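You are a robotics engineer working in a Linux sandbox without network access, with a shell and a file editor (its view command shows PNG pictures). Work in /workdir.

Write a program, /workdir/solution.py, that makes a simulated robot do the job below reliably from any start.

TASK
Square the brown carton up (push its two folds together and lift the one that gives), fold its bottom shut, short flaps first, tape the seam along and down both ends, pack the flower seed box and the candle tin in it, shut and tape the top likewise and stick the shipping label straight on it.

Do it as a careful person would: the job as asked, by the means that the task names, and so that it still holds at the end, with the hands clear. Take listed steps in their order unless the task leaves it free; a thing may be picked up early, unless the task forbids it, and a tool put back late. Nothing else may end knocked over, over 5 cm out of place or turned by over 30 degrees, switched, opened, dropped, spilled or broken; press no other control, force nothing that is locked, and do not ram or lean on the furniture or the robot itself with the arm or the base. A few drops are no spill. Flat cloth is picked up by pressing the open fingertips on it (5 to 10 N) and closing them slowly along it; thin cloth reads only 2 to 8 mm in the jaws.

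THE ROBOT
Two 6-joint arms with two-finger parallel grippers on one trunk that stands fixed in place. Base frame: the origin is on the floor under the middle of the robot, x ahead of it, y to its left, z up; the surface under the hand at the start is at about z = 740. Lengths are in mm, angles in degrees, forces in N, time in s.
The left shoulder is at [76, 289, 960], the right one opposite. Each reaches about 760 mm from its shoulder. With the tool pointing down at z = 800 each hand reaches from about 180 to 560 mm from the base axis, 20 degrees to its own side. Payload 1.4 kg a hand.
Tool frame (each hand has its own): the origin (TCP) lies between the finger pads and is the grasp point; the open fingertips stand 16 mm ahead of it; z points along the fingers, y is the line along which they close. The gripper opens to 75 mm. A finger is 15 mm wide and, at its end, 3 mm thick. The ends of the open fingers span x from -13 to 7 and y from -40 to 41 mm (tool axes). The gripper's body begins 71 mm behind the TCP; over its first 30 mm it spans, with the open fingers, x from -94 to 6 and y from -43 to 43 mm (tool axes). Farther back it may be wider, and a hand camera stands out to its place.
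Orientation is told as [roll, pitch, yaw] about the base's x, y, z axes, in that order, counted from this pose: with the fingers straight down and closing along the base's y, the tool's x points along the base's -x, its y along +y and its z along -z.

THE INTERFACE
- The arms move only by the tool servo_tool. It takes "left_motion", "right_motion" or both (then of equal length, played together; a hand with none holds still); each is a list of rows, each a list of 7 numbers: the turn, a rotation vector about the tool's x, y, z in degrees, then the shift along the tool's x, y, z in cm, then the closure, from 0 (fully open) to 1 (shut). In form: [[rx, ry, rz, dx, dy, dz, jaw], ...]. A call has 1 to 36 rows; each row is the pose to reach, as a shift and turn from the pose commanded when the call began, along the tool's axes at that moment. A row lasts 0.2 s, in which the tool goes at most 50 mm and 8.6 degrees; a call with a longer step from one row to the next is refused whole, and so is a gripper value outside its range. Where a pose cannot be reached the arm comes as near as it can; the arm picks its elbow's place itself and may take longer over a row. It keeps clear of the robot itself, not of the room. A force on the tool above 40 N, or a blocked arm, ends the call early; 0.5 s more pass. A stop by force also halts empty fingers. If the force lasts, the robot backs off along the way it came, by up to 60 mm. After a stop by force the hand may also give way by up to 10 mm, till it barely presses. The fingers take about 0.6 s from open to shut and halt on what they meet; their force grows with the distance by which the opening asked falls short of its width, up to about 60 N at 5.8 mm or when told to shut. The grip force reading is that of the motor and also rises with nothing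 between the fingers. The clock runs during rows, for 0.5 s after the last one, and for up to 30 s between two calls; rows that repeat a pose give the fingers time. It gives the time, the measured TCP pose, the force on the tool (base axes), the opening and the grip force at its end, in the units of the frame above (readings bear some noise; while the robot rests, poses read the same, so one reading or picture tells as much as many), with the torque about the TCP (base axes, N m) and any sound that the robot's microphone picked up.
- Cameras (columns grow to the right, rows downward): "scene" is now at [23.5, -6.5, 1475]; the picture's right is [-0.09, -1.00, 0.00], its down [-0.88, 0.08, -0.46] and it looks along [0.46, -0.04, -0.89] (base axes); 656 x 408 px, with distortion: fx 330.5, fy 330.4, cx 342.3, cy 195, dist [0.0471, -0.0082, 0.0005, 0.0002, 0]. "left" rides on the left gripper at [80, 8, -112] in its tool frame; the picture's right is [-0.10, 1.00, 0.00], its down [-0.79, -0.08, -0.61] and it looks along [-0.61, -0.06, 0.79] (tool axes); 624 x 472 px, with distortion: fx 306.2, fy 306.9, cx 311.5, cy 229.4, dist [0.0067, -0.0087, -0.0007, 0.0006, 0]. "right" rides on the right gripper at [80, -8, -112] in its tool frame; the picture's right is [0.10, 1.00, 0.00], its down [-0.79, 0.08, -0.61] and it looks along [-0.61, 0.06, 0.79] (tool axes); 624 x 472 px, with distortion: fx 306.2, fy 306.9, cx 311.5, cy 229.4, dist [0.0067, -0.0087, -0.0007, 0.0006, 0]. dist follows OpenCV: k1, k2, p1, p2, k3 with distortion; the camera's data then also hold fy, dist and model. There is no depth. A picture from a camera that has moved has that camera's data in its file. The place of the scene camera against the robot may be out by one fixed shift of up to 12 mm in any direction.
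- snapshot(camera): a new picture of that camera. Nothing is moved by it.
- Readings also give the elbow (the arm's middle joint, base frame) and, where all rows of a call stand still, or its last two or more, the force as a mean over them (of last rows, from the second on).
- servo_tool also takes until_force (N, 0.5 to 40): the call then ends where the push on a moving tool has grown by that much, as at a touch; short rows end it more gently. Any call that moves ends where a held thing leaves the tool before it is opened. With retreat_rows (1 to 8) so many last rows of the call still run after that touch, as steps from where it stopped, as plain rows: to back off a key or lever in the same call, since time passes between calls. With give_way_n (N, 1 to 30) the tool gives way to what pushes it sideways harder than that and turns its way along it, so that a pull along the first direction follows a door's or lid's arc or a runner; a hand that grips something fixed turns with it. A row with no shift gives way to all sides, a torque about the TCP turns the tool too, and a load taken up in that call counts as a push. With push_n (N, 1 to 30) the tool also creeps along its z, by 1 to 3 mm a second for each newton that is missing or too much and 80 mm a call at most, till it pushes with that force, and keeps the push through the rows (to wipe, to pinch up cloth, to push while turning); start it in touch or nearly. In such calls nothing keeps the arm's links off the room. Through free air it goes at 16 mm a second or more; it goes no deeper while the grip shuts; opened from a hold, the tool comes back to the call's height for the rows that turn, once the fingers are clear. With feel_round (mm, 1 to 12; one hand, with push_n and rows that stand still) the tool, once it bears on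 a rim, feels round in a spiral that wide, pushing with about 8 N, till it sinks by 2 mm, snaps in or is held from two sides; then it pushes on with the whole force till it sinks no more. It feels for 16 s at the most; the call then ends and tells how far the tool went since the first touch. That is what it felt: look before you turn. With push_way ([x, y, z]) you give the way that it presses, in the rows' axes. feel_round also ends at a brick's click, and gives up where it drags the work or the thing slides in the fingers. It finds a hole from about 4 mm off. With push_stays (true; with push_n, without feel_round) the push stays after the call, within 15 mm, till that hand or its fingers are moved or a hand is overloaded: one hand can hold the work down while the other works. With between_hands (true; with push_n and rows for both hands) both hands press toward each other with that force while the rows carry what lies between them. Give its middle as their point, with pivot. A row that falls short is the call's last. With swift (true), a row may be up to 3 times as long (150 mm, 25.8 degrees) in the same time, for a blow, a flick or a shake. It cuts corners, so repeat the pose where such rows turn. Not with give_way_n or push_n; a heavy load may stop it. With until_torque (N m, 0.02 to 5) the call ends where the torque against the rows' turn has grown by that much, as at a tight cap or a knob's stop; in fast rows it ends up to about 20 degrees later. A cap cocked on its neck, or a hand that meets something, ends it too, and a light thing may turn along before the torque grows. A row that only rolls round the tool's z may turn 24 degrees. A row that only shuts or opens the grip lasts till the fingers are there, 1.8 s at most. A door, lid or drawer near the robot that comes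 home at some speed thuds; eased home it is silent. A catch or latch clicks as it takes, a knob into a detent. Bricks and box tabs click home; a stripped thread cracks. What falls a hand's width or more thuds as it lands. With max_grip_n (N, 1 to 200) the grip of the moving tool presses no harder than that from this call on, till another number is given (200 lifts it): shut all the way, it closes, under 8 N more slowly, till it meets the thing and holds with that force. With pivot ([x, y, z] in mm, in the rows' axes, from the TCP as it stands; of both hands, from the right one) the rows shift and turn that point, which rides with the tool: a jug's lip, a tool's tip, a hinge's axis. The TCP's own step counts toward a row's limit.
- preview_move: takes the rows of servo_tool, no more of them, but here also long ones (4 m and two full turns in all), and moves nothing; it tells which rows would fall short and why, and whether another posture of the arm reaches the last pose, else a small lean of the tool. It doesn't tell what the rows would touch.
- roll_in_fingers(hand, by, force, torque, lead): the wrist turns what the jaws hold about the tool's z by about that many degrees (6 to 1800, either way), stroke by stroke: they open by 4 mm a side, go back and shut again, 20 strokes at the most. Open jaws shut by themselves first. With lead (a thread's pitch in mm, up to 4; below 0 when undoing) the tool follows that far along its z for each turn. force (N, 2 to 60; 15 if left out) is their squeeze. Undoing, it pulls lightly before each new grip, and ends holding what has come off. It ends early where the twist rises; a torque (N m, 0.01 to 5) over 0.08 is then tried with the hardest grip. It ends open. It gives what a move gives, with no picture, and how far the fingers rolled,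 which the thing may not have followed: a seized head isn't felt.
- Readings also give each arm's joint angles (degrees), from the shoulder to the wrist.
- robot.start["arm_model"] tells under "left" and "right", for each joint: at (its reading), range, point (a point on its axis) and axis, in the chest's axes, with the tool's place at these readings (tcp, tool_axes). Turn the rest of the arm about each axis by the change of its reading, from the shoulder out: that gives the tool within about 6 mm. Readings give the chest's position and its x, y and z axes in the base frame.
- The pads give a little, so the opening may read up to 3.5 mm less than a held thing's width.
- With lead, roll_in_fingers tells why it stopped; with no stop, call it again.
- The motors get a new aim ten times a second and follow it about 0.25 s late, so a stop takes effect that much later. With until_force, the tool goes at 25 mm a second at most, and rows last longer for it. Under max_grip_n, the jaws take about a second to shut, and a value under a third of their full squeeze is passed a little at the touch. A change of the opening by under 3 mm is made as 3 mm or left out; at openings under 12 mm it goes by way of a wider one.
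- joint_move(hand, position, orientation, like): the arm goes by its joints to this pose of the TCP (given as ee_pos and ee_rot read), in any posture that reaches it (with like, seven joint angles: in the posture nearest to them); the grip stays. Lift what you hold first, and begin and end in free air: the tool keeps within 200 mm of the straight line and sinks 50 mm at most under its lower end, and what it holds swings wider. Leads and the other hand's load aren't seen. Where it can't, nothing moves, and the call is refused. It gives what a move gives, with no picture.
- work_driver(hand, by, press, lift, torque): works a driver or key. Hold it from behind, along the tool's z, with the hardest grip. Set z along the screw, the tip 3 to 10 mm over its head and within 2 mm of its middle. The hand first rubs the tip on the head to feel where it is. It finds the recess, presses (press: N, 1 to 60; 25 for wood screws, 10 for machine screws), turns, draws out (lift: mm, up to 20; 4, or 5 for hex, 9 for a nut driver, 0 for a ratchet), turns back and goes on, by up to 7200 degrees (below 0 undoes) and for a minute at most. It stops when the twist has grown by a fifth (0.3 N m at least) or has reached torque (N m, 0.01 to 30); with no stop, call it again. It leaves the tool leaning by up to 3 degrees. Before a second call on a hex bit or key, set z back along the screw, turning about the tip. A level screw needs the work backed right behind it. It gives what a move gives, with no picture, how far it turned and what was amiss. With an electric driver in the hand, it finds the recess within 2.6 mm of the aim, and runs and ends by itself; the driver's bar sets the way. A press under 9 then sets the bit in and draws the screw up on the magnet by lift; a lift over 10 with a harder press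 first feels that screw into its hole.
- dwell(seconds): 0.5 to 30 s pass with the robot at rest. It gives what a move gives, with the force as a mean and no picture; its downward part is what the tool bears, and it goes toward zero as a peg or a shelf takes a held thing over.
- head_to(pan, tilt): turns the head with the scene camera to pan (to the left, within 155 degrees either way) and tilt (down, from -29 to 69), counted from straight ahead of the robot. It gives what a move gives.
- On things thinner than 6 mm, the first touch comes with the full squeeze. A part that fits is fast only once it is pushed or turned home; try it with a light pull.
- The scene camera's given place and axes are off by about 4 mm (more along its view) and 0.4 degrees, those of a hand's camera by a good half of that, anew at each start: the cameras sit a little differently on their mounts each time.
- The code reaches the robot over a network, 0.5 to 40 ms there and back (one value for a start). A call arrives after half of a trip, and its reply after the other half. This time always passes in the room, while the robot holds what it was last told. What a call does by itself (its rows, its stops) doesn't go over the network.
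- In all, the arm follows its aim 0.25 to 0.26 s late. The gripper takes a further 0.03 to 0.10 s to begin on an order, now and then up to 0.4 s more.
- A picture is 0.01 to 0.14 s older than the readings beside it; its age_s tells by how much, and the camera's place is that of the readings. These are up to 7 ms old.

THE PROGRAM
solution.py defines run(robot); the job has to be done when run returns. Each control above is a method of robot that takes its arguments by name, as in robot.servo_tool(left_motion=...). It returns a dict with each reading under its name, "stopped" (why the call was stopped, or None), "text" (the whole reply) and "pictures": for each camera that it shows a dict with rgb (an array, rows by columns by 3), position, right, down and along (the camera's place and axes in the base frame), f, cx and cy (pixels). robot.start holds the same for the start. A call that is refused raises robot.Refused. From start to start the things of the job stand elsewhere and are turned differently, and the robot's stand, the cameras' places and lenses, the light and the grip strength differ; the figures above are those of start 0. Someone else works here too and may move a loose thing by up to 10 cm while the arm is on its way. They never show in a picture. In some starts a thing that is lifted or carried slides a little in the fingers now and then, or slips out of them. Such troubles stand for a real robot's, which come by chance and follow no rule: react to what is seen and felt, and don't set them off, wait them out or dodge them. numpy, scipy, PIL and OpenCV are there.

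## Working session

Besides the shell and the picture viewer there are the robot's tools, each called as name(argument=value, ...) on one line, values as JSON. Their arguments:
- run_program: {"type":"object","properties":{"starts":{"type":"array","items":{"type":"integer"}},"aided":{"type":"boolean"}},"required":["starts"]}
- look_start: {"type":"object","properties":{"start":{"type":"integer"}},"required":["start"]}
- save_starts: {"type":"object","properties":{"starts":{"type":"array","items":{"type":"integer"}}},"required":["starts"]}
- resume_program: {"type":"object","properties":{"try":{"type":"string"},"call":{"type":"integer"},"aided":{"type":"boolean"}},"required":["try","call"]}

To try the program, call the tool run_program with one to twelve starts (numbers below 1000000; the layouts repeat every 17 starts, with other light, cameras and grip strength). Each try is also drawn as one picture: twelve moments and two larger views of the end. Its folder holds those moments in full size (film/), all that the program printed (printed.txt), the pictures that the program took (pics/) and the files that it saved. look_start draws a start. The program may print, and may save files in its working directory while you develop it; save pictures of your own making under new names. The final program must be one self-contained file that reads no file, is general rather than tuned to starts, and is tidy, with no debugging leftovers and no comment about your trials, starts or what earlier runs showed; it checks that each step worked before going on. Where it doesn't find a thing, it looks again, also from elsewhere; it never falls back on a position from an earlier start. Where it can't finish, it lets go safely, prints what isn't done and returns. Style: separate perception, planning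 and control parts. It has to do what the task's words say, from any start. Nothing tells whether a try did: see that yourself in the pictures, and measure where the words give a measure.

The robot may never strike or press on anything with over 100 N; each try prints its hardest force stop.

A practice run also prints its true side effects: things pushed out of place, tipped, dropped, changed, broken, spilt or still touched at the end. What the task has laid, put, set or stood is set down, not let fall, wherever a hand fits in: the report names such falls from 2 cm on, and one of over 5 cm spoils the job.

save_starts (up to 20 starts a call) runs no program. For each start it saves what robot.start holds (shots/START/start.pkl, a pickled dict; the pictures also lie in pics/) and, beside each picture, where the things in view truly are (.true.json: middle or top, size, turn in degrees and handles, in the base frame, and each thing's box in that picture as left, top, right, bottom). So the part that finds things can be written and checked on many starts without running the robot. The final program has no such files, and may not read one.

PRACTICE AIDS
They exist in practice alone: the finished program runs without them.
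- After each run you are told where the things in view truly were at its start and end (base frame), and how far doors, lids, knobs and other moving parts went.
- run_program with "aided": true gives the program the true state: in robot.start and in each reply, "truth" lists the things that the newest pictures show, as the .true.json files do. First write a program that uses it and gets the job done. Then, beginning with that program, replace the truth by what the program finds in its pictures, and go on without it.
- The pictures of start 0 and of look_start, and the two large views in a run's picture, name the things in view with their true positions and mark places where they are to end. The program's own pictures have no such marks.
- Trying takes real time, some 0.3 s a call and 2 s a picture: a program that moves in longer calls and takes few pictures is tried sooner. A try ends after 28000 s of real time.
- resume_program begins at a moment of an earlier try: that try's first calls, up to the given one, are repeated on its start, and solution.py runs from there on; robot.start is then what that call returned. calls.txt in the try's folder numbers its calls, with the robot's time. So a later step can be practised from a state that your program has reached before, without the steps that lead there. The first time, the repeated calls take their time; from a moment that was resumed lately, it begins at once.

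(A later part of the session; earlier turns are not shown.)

```bash
cd /workdir && wc -l src/*.py && cat src/c_planning.py
```

```text
   251 src/a_geometry.py
   572 src/b_perception.py
   500 src/c_planning.py
   242 src/d_control.py
   894 src/e_job.py
  2459 total
# ======================================================================================== planning

FINGER = ((16, -4, 3), (0, -20, 7), (-18, -40, 13), (-35, -60, 19), (-55, -80, 26), (-72, -90, 28))
NOTHING = np.zeros((0, 4))
SHUT_TOP = {False: LONG_TIP + CLOSED_END, True: 2 * CLOSED_END + 1}


def hand_balls(gap):
    """Balls (x, y, z, radius) in the tool frame that cover the hand."""
    balls = []
    for (z, back, thick), side in product(FINGER, (-1, 1)):
        balls += [(x, side * (gap + thick) / 2, z - 1, 1) for x in np.linspace(back, 6, 2 - back // 35)[1:-1]]
        balls += [(x, side * (gap / 2 + t), z - 1, 1) for x in (back, 6) for t in (0, thick)]
    balls += [(x, y, z, 2) for x in (-92, -44, 4) for y in (-41, 0, 41) for z in (-74, -92)]
    balls += [(-44, 0, z, 33) for z in (-110, -140)]
    balls += [(x, 0, -115, 10) for x in (5, 25, 45, 65)] + [(88, y, -116, 17) for y in (-6, 6)]
    return np.array(balls, float)


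def arm_balls(model, q, balls):
    """Centres and radii of the balls that cover a tool and, last, its arm, for joint angles (..., 6)."""
    T, joints = model.chain(q)
    tool = np.einsum('...ij,nj->...ni', T[..., :3, :3], balls[:, :3]) + T[..., None, :3, 3]
    weights, radii = [], []
    for link, shares, radius in ((0, (0.4, 0.7, 1), 55), (1, (0.25, 0.5, 0.75, 1), 45), (2, (0.5, 1), 42)):
        weights += [np.eye(4)[link] * (1 - s) + np.eye(4)[link + 1] * s for s in shares]
        radii += [radius] * len(shares)
    return np.concatenate([tool, np.array(weights) @ joints], -2), np.r_[balls[:, 3], radii]


def arm_solids(model, q, gap, carried, own):
    """Convex solids that cover what a camera sees of an arm; own tells that it is this hand's camera."""
    T, joints = model.chain(q)
    solids = [np.array([(x, side * (gap / 2 + t), z + 2) for z, back, thick in FINGER for x in (back - 2, 9) for t in (-2, thick + 2)])
              for side in (-1, 1)]
    solids.append(corners((-97, -max(46, gap / 2 + 31), -95), (9, max(46, gap / 2 + 31), -68)))
    if own:
        return [apply(T, solid) for solid in solids]
    solids += [corners((-80, -36, -170), (-8, 36, -92)), corners((0, -24, -134), (106, 24, -98))]
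    solids += [corners(ball[:3] - ball[3], ball[:3] + ball[3]) for ball in carried]
    cube = corners((-42,) * 3, (42,) * 3)
    return [apply(T, solid) for solid in solids] + [np.vstack([a + cube, b + cube]) for a, b in zip(joints, joints[1:])]


class Block:
    """A box-shaped obstacle between two corners given in its frame."""

    def __init__(self, frame, low, high):
        self.back = inv(frame @ shift(*(vec(*low) + vec(*high)) / 2))
        self.half = np.abs(vec(*high) - vec(*low)) / 2

    def distance(self, points):
        d = np.abs(apply(self.back, points)) - self.half
        return np.linalg.norm(np.maximum(d, 0), axis=-1) + np.minimum(d.max(-1), 0)


class OtherArm:
    """An arm as an obstacle for the other one."""

    def __init__(self, model, q, gap, carried):
        balls = [(x, side * (gap / 2 + y), z, r) for side in (-1, 1)
                 for x, y, z, r in ((-3, 2, 4, 14), (-15, 5, -25, 25), (-55, 8, -62, 36), (-15, 8, -65, 32))]
        balls += [(-44, 0, -105, 45), (-44, 0, -140, 36), (20, 0, -115, 14), (50, 0, -115, 14), (88, 0, -116, 25), *carried]
        self.centres, self.radii = arm_balls(model, q, np.array(balls, float))

    def distance(self, points):
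        square = (points ** 2).sum(-1)[..., None] - 2 * points @ self.centres.T + (self.centres ** 2).sum(-1)
        return (np.sqrt(np.maximum(square, 0)) - self.radii).min(-1)


STAND, MAST = BODY = [Block(BASE, (-300, -428, 0), (158, 428, 856)), Block(BASE, (-100, -60, 850), (20, 60, 1550))]
TABLE_TOP = Block(BASE, (150, -1000, 600), (1000, 1000, TABLE))
LOW_THINGS = Block(BASE, (150, -1000, 600), (1000, 1000, TABLE + 85))


def poster_blocks(frame):
    """The leaning poster and the parcels at the back of the table."""
    return [Block(frame @ pose((0, 0, 0), ry(28)), (0, -220, 0), (300, 220, 320)),
            Block(BASE, (frame[0, 3] + 120, -1000, 0), (1200, 1000, TABLE + 200))]


def wall_block(edge):
    """The wall that may stand beyond the table's left edge."""
    return Block(BASE, (-500, edge + 60, 0), (1500, edge + 500, 2000))


def feeder_blocks(frame):
    return [Block(frame, (-33, -60, 0), (85, 60, FEEDER_TOP)), Block(frame, (-57, -38, FEEDER_TOP - 3), (0, 38, FEEDER_TOP + 1))]


def roll_blocks(frame):
    return [Block(frame @ spin(turn), (-53, -15, 0), (53, 15, 55)) for turn in range(0, 180, 30)]


def gun_blocks(frame):
    return [Block(frame, (-153, -27, 0), (-25, -6, 42)), Block(frame, (70, -63, 0), (153, 0, 56)), *roll_blocks(frame @ shift(39, 8, 0))]


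def carton_block(frame, height):
    return Block(frame, (-115, -80, 0), (115, 80, height))


def self_room(model, q):
    """How far the hand is from where the robot stops it, short of its stand and of its own upper arm."""
    guarded = np.array([(0, 30, 0, 22), (0, -30, 0, 22), (-33, 15, -68, 59), (-33, -15, -68, 59), (85, 0, -114, 20), (-44, 0, -150, 49)])
    centres = arm_balls(model, q, guarded)[0][..., :len(guarded), :]
    joints, shares = model.chain(q)[1], np.linspace(0, 1, 7)[:, None]
    upper = joints[..., :1, :] * (1 - shares) + joints[..., 1:2, :] * shares
    from_arm = np.linalg.norm(centres[..., None, :] - upper[..., None, :, :], axis=-1).min(-1) - 45
    from_foot = np.linalg.norm(np.maximum(centres - model.foot, (-np.inf, -np.inf, 0)), axis=-1) - 54
    return (np.min([STAND.distance(centres), from_arm, from_foot], 0) - guarded[:, 3]).min(-1)


def clearances(arm, q, balls, obstacles):
    """Distance of an arm from the robot itself and from each obstacle (last axis), for joint angles (..., 6)."""
    centres, radii = arm_balls(arm.model, q, balls)
    return np.stack([self_room(arm.told, q - arm.offset) - 12, *[(o.distance(centres) - radii).min(-1) for o in obstacles]], -1)


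def comfort(arm, poses, balls, obstacles):
    """How well an arm takes poses (..., 4, 4): the least of its joints' margin in degrees and its clearance in mm."""
    q = arm.model.ik(poses)
    unstretched = (q[..., 2] - 15) / 3
    return np.min([arm.model.margin(q - arm.offset), unstretched, clearances(arm, q, balls, obstacles).min(-1)], 0)


def best_of(arm, options, costs, gap, obstacles, enough=10.0):
    """Index and comfort of the best among lists of poses; a cost weighs like a degree or mm of comfort."""
    ease = comfort(arm, np.array(options), hand_balls(gap), obstacles).min(-1)
    best = int(np.argmax(np.minimum(ease, enough) + 2 * np.minimum(ease, 2) - np.asarray(costs, float)))
    return best, ease[best]


def find_route(arm, q0, q1, balls, obstacles, margin):
    """Joint angles of a free way from q0 to q1 and by how much it misses the margin; a cross-entropy search."""
    model = arm.model
    ends = np.minimum(clearances(arm, np.array([q0, q1]), balls, obstacles) - 1, margin)
    places = model.fk(np.array([q0, q1]))[:, :3, 3]
    knots = vec(0, 0.12, 0.37, 0.63, 0.88, 1)
    spread = np.array([np.interp(np.linspace(0, 1, 33), knots, w) for w in np.eye(6)]).T
    straight = q0 + knots[:, None] * (q1 - q0)
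    low, high = model.lo + arm.offset + 4, model.hi + arm.offset - 4

    def judge(ways):
        q = spread @ ways
        away = np.linalg.norm(model.fk(q)[..., None, :3, 3] - places, axis=-1)
        need = np.minimum((ends + 0.25 * away[..., None]).min(-2), margin)
        short = np.maximum(need - clearances(arm, q, balls, obstacles), 0).max(-1)
        return short.max(-1), np.sqrt((np.diff(ways, axis=-2) ** 2).sum((-1, -2))) + 4 * short.sum(-1) + 10 * short.max(-1)

    best, (miss, _) = straight, judge(straight)
    random = np.random.default_rng(0)
    for width in (12, 25, 40):
        mean, sigma = straight[1:-1], np.full((4, 6), float(width))
        for turn in range(12):
            if miss < 2 and (turn == 0 or turn > 4):
                break
            noise = 0.7 * random.normal(size=(30, 4, 6)) + 0.7 * random.normal(size=(30, 1, 6))
            ways = np.repeat(straight[None], 30, 0)
            ways[:, 1:-1] = np.clip(mean + sigma * noise, low, high)
            ways[0] = best
            misses, costs = judge(ways)
            order = np.argsort(costs)[:6]
            best, miss = ways[order[0]], misses[order[0]]
            mean, sigma = ways[order, 1:-1].mean(0), 0.5 * sigma + 0.5 * ways[order, 1:-1].std(0)
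    return best, miss


def rows_along(model, way, step, turn):
    """Tool poses, one a row, along a way given by joint angles."""
    fine = np.concatenate([np.linspace(a, b, 20, endpoint=False) for a, b in zip(way, way[1:])] + [way[-1:]])
    T = model.fk(fine)
    turned = np.degrees(np.linalg.norm(np.diff(T[:, :3, :3], axis=0), axis=(1, 2)) / math.sqrt(2))
    effort = np.maximum(np.linalg.norm(np.diff(T[:, :3, 3], axis=0), axis=1) / step, turned / turn)
    effort = np.r_[0, np.cumsum(np.maximum(effort, np.abs(np.diff(fine, axis=0)).max(1) / (1.3 * turn)) + 1e-6)]
    shares = np.linspace(0, 1, math.ceil(1.15 * effort[-1]) + 2)[1:]
    marks = effort[-1] * (shares - 0.08 * np.sin(2 * math.pi * shares))
    return list(model.fk(np.column_stack([np.interp(marks, effort, column) for column in fine.T])))


# Poses of the hands for each piece of work, in the frame of the thing that is worked on.

PARK = dict(left=pose((215, 300, 1000), from_rpy((0, -5, 0))), right=pose((200, -520, 990), from_rpy((0, -5, -50))))
CAMERA, SIGHT = vec(80, 0, -112), unit((-0.3, 0, 0.95))


def dipped(heading, pitch, roll=0.0):
    """Tool axes that point along a heading and down by pitch, the camera on the lower side."""
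    return rz(heading) @ ry(pitch) @ aim(X, -Z) @ rz(roll)


def fingertip(frame, point, R):
    """The pose that puts the tip of the shut fingers at a point of a frame."""
    return frame @ pose(np.asarray(point, float) - R @ vec(1.5, 0, 15), R)


def pad(frame, point, R, y):
    """The pose that puts the end of the finger pad that stands at y in the tool at a point of a frame."""
    return frame @ pose(np.asarray(point, float) - R @ vec(1.5, y, 15.5), R)


def heading_from(arm, point):
    return math.degrees(math.atan2(point[1] - arm.model.foot[1], point[0] - arm.model.foot[0]))


def viewing_poses(arm, target, obstacles, count, distances=(250, 400)):
    """Poses, as different as can be, from which a hand's camera looks at a point without the arm being stretched."""
    random = np.random.default_rng(count)
    heading = heading_from(arm, target)
    poses = []
    for turn, pitch, roll, distance in random.uniform((-60, 45, -80, distances[0]), (60, 88, 80, distances[1]), (600, 4)):
        R = dipped(heading + turn, pitch, roll)
        poses.append(pose(target - distance * R @ SIGHT - R @ CAMERA, R))
    poses = np.array(poses)
    q = arm.model.ik(poses)
    ease = np.minimum(arm.model.margin(q), clearances(arm, q, hand_balls(OPENING), obstacles).min(-1) / 4)
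    ease = np.minimum(ease, q[:, 2] - 50)
    good = np.argsort(-ease)[:max(3 * count, int((ease > 9).sum()))]
    marks = q[good] * (1.5, 1, 1, 0.5, 1, 0.5)
    chosen = [0]
    while len(chosen) < count:
        chosen.append(int(np.linalg.norm(marks[:, None] - marks[chosen], axis=-1).min(1).argmax()))
    return list(poses[good[sorted(chosen, key=lambda i: marks[i, 0])]])


def drag_pose(arm, flat, spot, height, pitch):
    point = apply(flat, (*spot, height))
    return fingertip(BASE, point, dipped(heading_from(arm, point), pitch))


def plan_drag(arms, start, goal, obstacles):
    """The spot and the pitch of each fingertip on the flat carton; the right one alone if the left does not reach it."""
    def touch(hand, spot):
        pitches = (65, 58, 50)
        options = [[drag_pose(arms[hand], frame, spot, z, pitch) for frame in (start, goal) for z in (8, 60)] for pitch in pitches]
        best, ease = best_of(arms[hand], options, (0, 1, 3), 0, obstacles, 8)
        return min(ease, 8), (spot, pitches[best])

    pairs = [(touch('left', (75 - u, -v)), touch('right', (75 + u, v))) for u, v in ((125, 0), (145, 50), (160, 100))]
    (reach, left), (_, right) = max(pairs, key=lambda pair: sum(ease + 0.15 * pitch for ease, (_, pitch) in pair))
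    if reach < 4 and apart(start, goal, 0) > 120:
        return dict(right=touch('right', (75, 0))[1])
    return dict(left=left, right=right)


def stop_pose(flat, u, z, style):
    """The left fingertip as a stop at the fold that stays down."""
    tilt, heading, v = style
    s, c = sincos(tilt)
    return fingertip(flat, (u, v, z), rz(heading) @ aim((s, 0, -c), -Y))


def lift_pose(flat, u, z, tilt=45.0):
    """The right fingertips at the fold that lifts."""
    s, c = sincos(tilt)
    return fingertip(flat, (u, 0, z), aim(rz(-15) @ (-s, 0, -c), rz(-5) @ -Y))


def arc_pose(flat, angle, radius, out=5.0):
    """The right fingertips on the rising wall; past the upright they stand steeper."""
    s, c = sincos(angle)
    return lift_pose(flat, 110 + radius * c + out * s, CARD + radius * s - out * c, min(45, 72 - 0.3 * angle))


def flap_ready(frame, height, lift, depth=96.0):
    """The right hand before the upper flap of a carton whose open end faces the robot."""
    return frame @ pose((-51 - depth, 0, height + lift), ry(24) @ aim(X, -Y))


class Tipping:
    """Tips a carton whose open end faces the robot onto its far end, by the upper flap."""

    def __init__(self, frame, goal, far, height):
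        self.frame, self.far, self.height = frame, far, height
        self.end = goal @ shift(-far - height / 2, 0, 0)

    def at(self, share):
        frame = blend(self.frame, self.end, share)
        hinge = apply(frame @ pose((self.far, 0, 0), ry(90 * share)), (-51 - self.far, 0, self.height))
        R = frame[:3, :3] @ ry(24 + 61 * share)
        return pose(hinge - 51 * R @ X + np.interp(share, (0, 0.3, 0.6), (0, 2, 22)) * Z, R @ aim(X, -Y))


class Folding:
    """Two facing flaps, each pushed by a finger's pad; the frame's y runs across their hinges."""

    def __init__(self, carton, short, upright, leans=(0, 0)):
        self.short, self.leans = short, dict(zip(HANDS, leans))
        self.frame = facing(carton @ spin(90 if short else 0), 0)
        self.half = 110.0 if short else 75.0
        self.hinge = (CLOSED_END if upright else LONG_TIP) + (SHORT_HINGE if short else LONG_HINGE)
        self.end = 158.0 if short else 88.0

    def angle(self, hand, mark):
        """A flap that leans to begin with keeps ahead of the mark."""
        return mark + np.interp(mark, (0, self.end), (self.leans[hand], 0))

    def gap(self, hand, mark):
        return np.interp(self.angle(hand, mark), (35, 55, 68, 85), (32, 32, 32, 10) if self.short else (36, 27, 26, 10))

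    def way(self, hand, mark):
        return self.frame[:3, :3] @ rx(SIDE[hand] * self.angle(hand, mark)) @ (-SIDE[hand] * Y)

    def at(self, hand, mark):
        side, angle = SIDE[hand], self.angle(hand, mark)
        (s, c), radius = sincos(angle), np.interp(angle, (35, 75), (54 if self.short else 60, 48))
        across = self.half - radius * s + 4 * c - np.interp(angle, (90, 150), (0, 3))
        R = rx(-side * np.interp(angle, (0, 80, 110, 150), (12, 28, 25, 3))) @ dipped(0, 70 if self.short else 58)
        return pad(self.frame, (-8, side * across, self.hinge + radius * c + 4 * s), R, side * self.gap(hand, mark) / 2)

    def ready(self, hand):
        return shift(0, 0, 35) @ self.at(hand, -15)

    def key_poses(self, hand):
        return [self.ready(hand)] + [self.at(hand, mark) for mark in np.linspace(-12, self.end, 6)]


def flap_grips(upright, leans):
    """Grips from above on the standing long flaps, in the carton's frame."""
    hinge = (CLOSED_END if upright else LONG_TIP) + LONG_HINGE
    return [pose((0, side * SHORT / 2, hinge), rx(side * lean)) @ pose((0, 0, 56), dipped(heading, pitch))
            for (side, lean), heading, pitch in product(zip((1, -1), leans), (0, 180), (60, 70, 80, 90))]


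OFF_FLAP = np.array([pose((0, 0, -38), rx(a) @ ry(b)) @ shift(0, 0, -16) for a, b in ((0, 0), (14, 0), (-14, 0), (0, 20), (0, -20))])


def pads(carton, x, z, tilt, out=0.0):
    """A pad of each hand on a long wall; the other fingers pass before the near end."""
    pitch = ry(np.interp(tilt, (35, 80), (42, 82)))
    return {hand: pad(carton, (x, side * (78.3 + out), z), pitch @ rz(-side * 42) @ aim(X, -Z), side * OPENING / 2)
            for hand, side in SIDE.items()}


TUMBLE = ((-88, 140, 38), (-88, 180, 48), (-88, 220, 62), (-80, 245, 75), (-20, 235, 80), (25, 210, 80), (25, 197, 80))

GUN_GRIP = pose((-52, -16.5, 22), dipped(0, 55))
HANDLE_GRIPS = np.array([pose((x, -16.5, 24 + abs(roll) / 6), rx(roll) @ dipped(heading, pitch)) for roll in (0, 10, -10, 22, -22)
                         for x, heading, pitch in [*product((-60, -95, -130), (0,), (55, 70, 40, 85)), (-115, 180, 70), (-115, 180, 85)]])
GUN_BALLS = np.array([(x, -16.5, 29, 18) for x in (-140, -115, -90)] + [(105, -30, 29, 32), (141, -51, 15, 16), (141, -51, 43, 16)]
                     + [(39 + 30 * sincos(a)[0], 8 + 30 * sincos(a)[1], 29, 34) for a in range(0, 360, 60)], float)


def carried_balls(grip, balls):
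    """Balls given in a thing's frame, in the frame of the tool that holds it with this grip."""
    return np.c_[apply(inv(grip), balls[:, :3]), balls[:, 3]]


GUN_IN_HAND = np.vstack([hand_balls(21), carried_balls(GUN_GRIP, GUN_BALLS)])


def gun_pose(carton, grip, x, z, slope, y=0.0):
    """The gun upright in the plane of the seam, its roller at (x, y, z) and its handle sloping up toward the robot."""
    R = ry(slope) @ rx(90)
    return carton @ pose(vec(x, y, z) - R @ ROLLER, R) @ grip


def slid_grip(grip, aside):
    """The grip that explains a roller which is that far to the side, by a small shift and a turn in the fingers."""
    slide = np.clip(aside / 2, -6, 6)
    turn = pose((0, 0, 0), ry(-math.degrees((aside - slide) / (ROLLER[0] - grip[0, 3]))))
    return inv(shift(*grip[:3, 3] + slide * Z) @ turn @ shift(*-grip[:3, 3])) @ grip


def straddle_pose(carton, x, z, heading, y=0.0):
    """The open left hand with a fingertip on each long flap."""
    return fingertip(carton, (x, y, z), dipped(heading, 40))


FAR_SLOPE, NEAR_SLOPE = 70.0, 44.0


def top_slope(x):
    return np.interp(x, (-76, -56, 56, 112), (NEAR_SLOPE + 3, NEAR_SLOPE + 5, FAR_SLOPE - 4, FAR_SLOPE))


def taping_key_poses(carton, upright):
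    top = SHUT_TOP[upright]
    right = [(138, top - 50, FAR_SLOPE), (127, top + 16, FAR_SLOPE), (56, top + 9, top_slope(56)), (-56, top + 9, top_slope(-56)),
             (-133, top + 16, NEAR_SLOPE), (-123, top - 58, NEAR_SLOPE), (-135, top - 55, NEAR_SLOPE + 10)]
    return dict(right=[gun_pose(carton, GUN_GRIP, *p) for p in right],
                left=[straddle_pose(carton, *p) for p in ((-25, top + 70, -35), (-25, top, -35), (58, top, -65))])


def reach_in(frame, u, v, z, lean, roll):
    """A hand from above that closes along the frame's y; it leans toward -x, and then toward -y."""
    return frame @ pose((u, v, z), rx(roll) @ ry(-lean) @ aim(-Z, -X))


class Item:
    """A thing to be packed: how it is found and held, and its way into the carton."""

    def __init__(self, name, shape, find, size, headings, force, off_middle, way):
        self.name, self.shape, self.find, self.size = name, shape, find, size
        self.headings, self.force, self.off_middle, self.way = headings, force, off_middle, way
        self.lean = way[-1][3]
        self.frame, self.packed = None, False

    def block(self):
        return Block(self.frame, (-self.size[0] / 2, -self.size[1] / 2, 0), (self.size[0] / 2, self.size[1] / 2, self.size[2]))

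    def grips(self, leans, rolls):
        """Grips in the thing's frame, with their lean and roll."""
        return [(reach_in(spin(heading), self.off_middle, 0, 32, lean, roll), lean, roll)
                for heading, lean, roll in product(self.headings, leans, rolls)]

    def balls(self):
        reach = (self.size[0] - self.size[1]) / 2
        return np.array([(x, 0, 21, self.size[1] / 2 + 6) for x in (-reach, 0, reach)])


def make_items():
    """Both go side by side into the carton's middle, where the short flaps can be bent down past them."""
    box = [(14, 15, 240, 28, 4), (14, 18, 170, 16, 8), (14, 24, 125, 10, 12), (16, 33, 85, 8, 18), (17, 42, 43, 8, 19)]
    tin = [(14, -5, 240, 26, 0), (14, -10, 170, 16, -1), (15, -15, 120, 11, -4), (17, -18, 85, 9, -6), (17, -18, 39, 8, -6)]
    return [Item('flower seed box', box_shape, find_box, (85, 42, 40), (0, 180), 12, 19, box),
            Item('candle tin', tin_shape, find_tin, (55, 55, 42), range(0, 360, 15), 15, 0, tin)]


def above(grip):
    """The pose from which a grip is looked at and made."""
    return shift(0, 0, 25) @ grip @ shift(0, 0, -52)


LABEL_STYLES = list(product((1, -1), (0, 12, -12, 24, -24)))
PEEL = ((-5, 10), (-15, 20), (-30, 40), (-45, 70), (-50, 130))


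def label_pose(frame, x, z, pitch, style):
    """A hand that closes up and down, at a point of a frame under the label's near edge."""
    camera_side, swing = style
    return frame @ pose((x, 0, z), ry(pitch) @ rz(swing) @ aim(X, camera_side * Y))


def label_spot(carton, hand):
    """Where the label's middle is to be: on this hand's half of the carton's top."""
    return facing(carton, 0) @ shift(0, 25 * SIDE[hand], SHUT_TOP[True])


def plan_label(arms, feeder, carton, obstacles):
    """The comfort, the hand and its style with which the label is best taken and laid."""
    edge, plans = feeder @ shift(-57, 0, FEEDER_TOP), []
    for hand, arm in arms.items():
        over = label_spot(carton, hand) @ shift(-49, 0, 0)
        taking = np.array([[label_pose(edge, *p, style) for p in ((-33, 75, 45), (-24, 7, 30), (0, 5, 27), (*PEEL[-1], 30))] for style in LABEL_STYLES])
        laying = np.array([[label_pose(over, x, z, 30, style) for x, z in ((0, 95), (0, 17), (-35, 17))] for style in LABEL_STYLES])
        ease = np.minimum(comfort(arm, taking, hand_balls(26), [*obstacles, *BODY, carton_block(carton, SHUT_TOP[True])]).min(1),
                          comfort(arm, laying, hand_balls(0), [*obstacles, BODY[1], carton_block(carton, SHUT_TOP[True] - 6)]).min(1))
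        plans += [(min(e, 12) - 0.1 * abs(style[1]) + SIDE[hand], hand, style) for e, style in zip(ease, LABEL_STYLES)]
    return max(plans)


def choose_place(arms, table, obstacles, preferred, nearer, yaws, footprint, key_poses):
    """The place on the table where the carton has room and both arms reach what is to be done there."""
    steps = np.array(list(product(range(-nearer, 61, 10), range(-80, 81, 10), yaws)), float)
    frames = np.array([on_table(*(preferred + step)) for step in steps])
    points = np.einsum('fij,nj->fni', frames[:, :3, :3], footprint) + frames[:, None, :3, 3]
    edge = table.from_edge(points)
    inland = np.where(table.room(points) < edge - 6, table.room(points), 99)
    worth = 2 * np.minimum(inland - 22, 0).min(1) + 40 * (np.mean(edge > 0, 1) - 1) - np.linalg.norm(steps * (0.05, 0.04, 0.1), axis=1)
    for hand, poses, balls in key_poses:
        ease = comfort(arms[hand], frames[:, None] @ np.array(poses), balls, obstacles).min(1)
        worth += np.minimum(ease, 8) + 3 * np.minimum(ease, 3)
    return frames[worth.argmax()]


def patch(low, high):
    """Points on the table that fill a rectangle."""
    xs, ys = (np.linspace(a, b, int((b - a) / 25) + 2) for a, b in zip(low, high))
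    return np.array([(x, y, 0) for x in xs for y in ys])


class Places:
    """Where the carton is to be for each piece of work."""

    def __init__(self, arms, table, obstacles, items):
        def choose(preferred, yaws, footprint, *key_poses, nearer=60):
            return choose_place(arms, table, obstacles, vec(*preferred), nearer, yaws, footprint, key_poses)

        def folding(yaw, short, upright):
            fold = Folding(spin(yaw), short, upright)
            return [(hand, [spin(-yaw) @ T for T in fold.key_poses(hand)], hand_balls(30)) for hand in HANDS]

        def taping(upright):
            poses = taping_key_poses(BASE, upright)
            return [('left', poses['left'], hand_balls(OPENING)), ('right', poses['right'], GUN_IN_HAND)]

        carton = patch((-115, -80), (115, 80))
        lifting = [lift_pose(BASE, 280, 0), arc_pose(BASE, 90, 143), arc_pose(BASE, 137, 143)]
        self.flat = choose((405, -115, -90), range(-20, 21, 5), np.vstack([patch((-112, -127), (262, 127)), patch((-150, -20), (295, 20))]),
                           ('right', lifting, hand_balls(7)), ('left', [stop_pose(BASE, -150, 3, (40, 15, -10))], hand_balls(0)), nearer=10)
        self.bottom_across = choose((400, -125, -90), (0,), carton, *folding(-90, True, False))
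        self.bottom_along = choose((410, -130, 0), (0,), carton, *folding(0, False, False), *taping(False),
                                   *[(hand, [pads(BASE, *p)[hand] for p in TUMBLE], hand_balls(OPENING)) for hand in HANDS])
        self.top_across = choose((385, -70, -90), (-8, 0, 8), carton, *folding(-90, True, True),
                                 ('left', [reach_in(BASE, *p) for item in items for p in item.way], hand_balls(50)))
        self.top_along = choose((420, -110, 0), range(0, 21, 4), carton, *folding(0, False, True), *taping(True))
        self.busy_to = max(self.flat[1, 3] + 250, self.top_across[1, 3] + 185)
```

```bash
cd /workdir && cat src/d_control.py
```

```text
# ========================================================================================= control

class OutOfReach(Trouble):
    """A move was not made because an arm would have fallen short."""


class Arm:
    """State of one arm: what was commanded, what is read, and the calibration between them."""
    FRICTION = vec(0.2, 0.6, 0.6, 0.35, 0.35, 0.4)
    STIFFNESS = np.radians(vec(80, 80, 80, 10, 10, 10))

    def __init__(self, name, start):
        self.name = name
        self.model = self.told = ArmModel(start['arm_model'][name], np.array(start['chest position']))
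        self.offset, self.trim = np.zeros(6), np.zeros(6)
        self.carry()
        self.update(start)
        self.forget()
        self.gap, self.gripping = self.width, False

    def update(self, reply):
        self.reading = pose(reply[f'{self.name}_ee_pos'], from_rpy(reply[f'{self.name}_ee_rot']))
        self.width = float(reply[f'{self.name}_grip_width'])

    def calibrate(self, calibration):
        self.model, self.offset, _ = calibration.arm(self.name, calibration.x)
        self.goal = self.pose

    def carry(self, balls=NOTHING, load=(0, 0, 0, 0), point=(0, 0, 14)):
        """Tells the shape and the weight (place, N) of what the tool holds, and the point with which it pushes."""
        self.carried, self.load, self.point = balls, vec(*load), vec(*point)

    def forget(self):
        self.command, self.goal, self.lead, self.push = self.reading, self.pose, np.zeros(6), np.zeros(3)

    def learn(self):
        """Takes what the joints lack of their goals into the trim."""
        error = self.model.ik(self.goal) - self.q
        self.trim = np.clip(self.trim + 0.8 * error, -2.5, 2.5)
        self.lead = np.clip(self.lead + 1.5 * error, -self.FRICTION, self.FRICTION)

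    def needed_push(self, way, most):
        """The push, mainly along a way, that would bring the tool's point to its goal against a steady resistance."""
        J = self.model.jacobian(self.q, self.point)
        compliance = J.T @ (J / self.STIFFNESS[:, None]) / (1000 * math.radians(1))
        force = self.push + 0.8 * np.linalg.solve(compliance, self.lag)
        aside = force - force @ way * way
        along = self.push @ way + 0.8 * self.lag @ way / (way @ compliance @ way)
        return np.clip(along, 0, most) * way + aside * 3.5 / max(np.linalg.norm(aside), 3.5)

    @property
    def lag(self):
        return apply(self.goal, self.point) - apply(self.pose, self.point)

    @property
    def q(self):
        return self.told.ik(self.reading) + self.offset

    @property
    def pose(self):
        return self.model.fk(self.q)

    def as_obstacle(self):
        return OtherArm(self.model, self.q, self.width, self.carried)

    def commands(self, path, push):
        """What to command so that the tool truly follows the path, against its friction and a growing push."""
        before, out = self.model.ik(self.goal), []
        for q, force in zip(self.model.ik(np.array(path)), np.linspace(self.push, push, len(path) + 1)[1:]):
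            self.lead = np.clip(self.lead + 3 * (q - before), -self.FRICTION, self.FRICTION)
            before = q
            torques = self.model.torques(q, force, self.point) + self.model.torques(q, self.load[3] * Z, self.load[:3])
            out.append(q - self.offset + self.lead + self.trim + torques / self.STIFFNESS)
        self.goal, self.push = path[-1], np.array(push, float)
        return list(self.told.fk(np.clip(out, self.told.lo + 1, self.told.hi - 1)))


class Rig:
    """Moves both arms along paths of true poses, and takes pictures."""

    def __init__(self, robot):
        self.robot = robot
        self.arm = {hand: Arm(hand, robot.start) for hand in HANDS}
        self.left, self.right = self.arm['left'], self.arm['right']
        self.calibration = Calibration({hand: arm.told for hand, arm in self.arm.items()})
        self.sounds = []

    def take(self, reply):
        self.sounds += str(reply.get('heard') or '').replace(',', ' ').split()
        for arm in self.arm.values():
            arm.update(reply)
        return reply

    def dwell(self, seconds):
        self.take(self.robot.dwell(seconds=seconds))

    def come_to_rest(self):
        for _ in range(5):
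            before = [arm.reading for arm in self.arm.values()]
            self.dwell(0.5)
            if all(apart(T, arm.reading) < 0.8 for T, arm in zip(before, self.arm.values())):
                break

    def held_up(self, hand, by):
        """Tells whether a hand stays that far from its goal, also when it has stopped swinging."""
        if np.linalg.norm(self.arm[hand].lag) > by:
            self.come_to_rest()
        return np.linalg.norm(self.arm[hand].lag) > by

    def look(self, camera='scene', with_loads=False):
        """Takes a picture and blanks the arms in it, and what they carry unless that is to be seen."""
        if camera in HANDS or with_loads:
            self.come_to_rest()
        picture = self.robot.snapshot(camera=camera)['pictures'][camera]
        view = View(picture, camera, self.arm[camera].reading if camera in HANDS else None)
        view.T = self.calibration.camera(view)
        for hand, arm in self.arm.items():
            view.hide(arm_solids(arm.model, arm.q, arm.width, NOTHING if with_loads else arm.carried, hand == camera))
        return view

    def send(self, commands, gaps, strict=False, **options):
        """Plays commanded poses. A strict move is left out if it would fall short."""
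        before, rows = {hand: self.arm[hand].command for hand in commands}, []
        for i in range(len(next(iter(commands.values())))):
            parts = max(len(line(before[hand], path[i], 49, 8.4)) for hand, path in commands.items())
            rows += [{hand: (blend(before[hand], path[i], (k + 1) / parts), gaps[hand][i]) for hand, path in commands.items()}
                     for k in range(parts)]
            before = {hand: path[i] for hand, path in commands.items()}
        for first in range(0, len(rows), 36):
            chunk = rows[first:first + 36]
            motions = {f'{hand}_motion': [self.row(hand, *row[hand]) for row in chunk] for hand in commands}
            short = 'fall short' in self.robot.preview_move(**motions)['text']
            if short and strict:
                for hand in commands:
                    self.arm[hand].goal = self.arm[hand].pose
                raise OutOfReach('an arm has no free way')
            for hand in commands:
                self.arm[hand].command, self.arm[hand].gap = chunk[-1][hand]
            stopped = str(self.take(self.robot.servo_tool(**motions, **options))['stopped'] or '')
            let_go = re.search(r'row (\d+) \((\w+) hand\): the held thing left', stopped)
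            harmless = not stopped or let_go and not self.arm[let_go[2]].gripping
            if let_go:
                self.arm[let_go[2]].gripping = False
            if stopped or short:
                for hand in commands:
                    self.resync(hand, harmless)
            if not harmless:
                raise Trouble(stopped.split(';')[0])
            if stopped:
                rest = rows[first + int(let_go[1]) - 1:]
                return self.send(*[{hand: [row[hand][i] for row in rest] for hand in commands} for i in (0, 1)], **options)

    def row(self, hand, command, gap):
        step = inv(self.arm[hand].command) @ command
        return [float(x) for x in (*logr(step[:3, :3]), *step[:3, 3] / 10, np.clip(1 - gap / OPENING, 0, 1))]

    def resync(self, hand, keep_goal):
        """Makes the commanded pose known again after a move that did not end as told."""
        arm = self.arm[hand]
        goal, push = arm.goal, arm.push
        arm.forget()
        try:
            self.take(self.robot.joint_move(hand=hand, position=arm.command[:3, 3].tolist(),
                                            orientation=to_rpy(arm.command[:3, :3]).tolist()))
        except self.robot.Refused:
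            pass
        if keep_goal:
            arm.goal, arm.push = goal, push

    def play(self, paths, gaps=None, push=None, **options):
        """Follows one true pose a row with each hand."""
        n = max(len(path) for path in paths.values())
        commands, opening = {}, {}
        for hand, path in paths.items():
            arm = self.arm[hand]
            commands[hand] = arm.commands(list(path) + [path[-1]] * (n - len(path)), (push or {}).get(hand, arm.push))
            opening[hand] = np.broadcast_to((gaps or {}).get(hand, arm.gap), n)
        self.send(commands, opening, **options)

    def move(self, goals, step=40.0, turn=7.0, rows=0, gaps=None, push=None):
        """Straight lines to a pose, or through a list of poses, for each hand."""
        paths = {}
        for hand, stops in goals.items():
            before, paths[hand] = self.arm[hand].goal, []
            for T in stops if isinstance(stops, list) else [stops]:
                paths[hand] += line(before, T, step, turn, rows)
                before = T
        self.play(paths, gaps, push)

    def press(self, rows=3, **forces):
        """Changes the hands' pushes where they stand."""
        self.play({hand: [self.arm[hand].goal] * rows for hand in forces}, push=forces)

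    def travel(self, hand, goal, obstacles, gap=None, gentle=False):
        """Goes to a pose through free air."""
        arm = self.arm[hand]
        gap = arm.gap if gap is None else gap
        balls = np.vstack([hand_balls(max(gap, arm.width)), arm.carried])
        obstacles = [*obstacles, *BODY, self.arm[OTHER[hand]].as_obstacle()]
        for margin in (25, 45, 70):
            way, miss = find_route(arm, arm.model.ik(arm.goal), arm.model.ik(goal), balls, obstacles, margin)
            if miss > margin:
                break
            try:
                rows = rows_along(arm.model, way, *((25, 5) if gentle else (40, 7)))
                return self.play({hand: rows}, {hand: gap}, {hand: 0 * Z}, strict=True)
            except OutOfReach:
                pass
        raise OutOfReach(f'the {hand} arm has no free way')

    def settle(self, *hands, tries=3):
        """Trims the commands till the hands are at their goals; for free air only."""
        for _ in range(tries):
            off = {self.arm[hand]: (self.arm[hand].lag, self.arm[hand].trim) for hand in hands
                   if np.linalg.norm(self.arm[hand].lag) > 1.5}
            if not off:
                break
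            for arm in off:
                arm.learn()
            self.play({arm.name: [arm.goal] for arm in off})
            for arm, (lag, trim) in off.items():
                if np.linalg.norm(lag) > 8 and arm.lag @ lag > 0.85 * lag @ lag:
                    arm.trim = trim
                    raise Trouble(f'the {arm.name} hand is held up by something')

    def insist(self, ways, most, within=4.0, tries=3):
        """Pushes harder along these ways till the hands are at their goals; gives how far they stay behind."""
        for _ in range(tries):
            if max(np.linalg.norm(self.arm[hand].lag) for hand in ways) > within:
                self.press(2, **{hand: self.arm[hand].needed_push(way, most) for hand, way in ways.items()})
        return max(self.arm[hand].lag @ way for hand, way in ways.items())

    def jaws(self, hand, gap, rows=4, **options):
        self.arm[hand].gripping = False
        self.send({hand: [self.arm[hand].command] * rows}, {hand: [gap] * rows}, **options)

    def grip(self, hand, force):
        self.jaws(hand, 0, 7, max_grip_n=force)
        self.arm[hand].gripping = True
        return self.arm[hand].width
```

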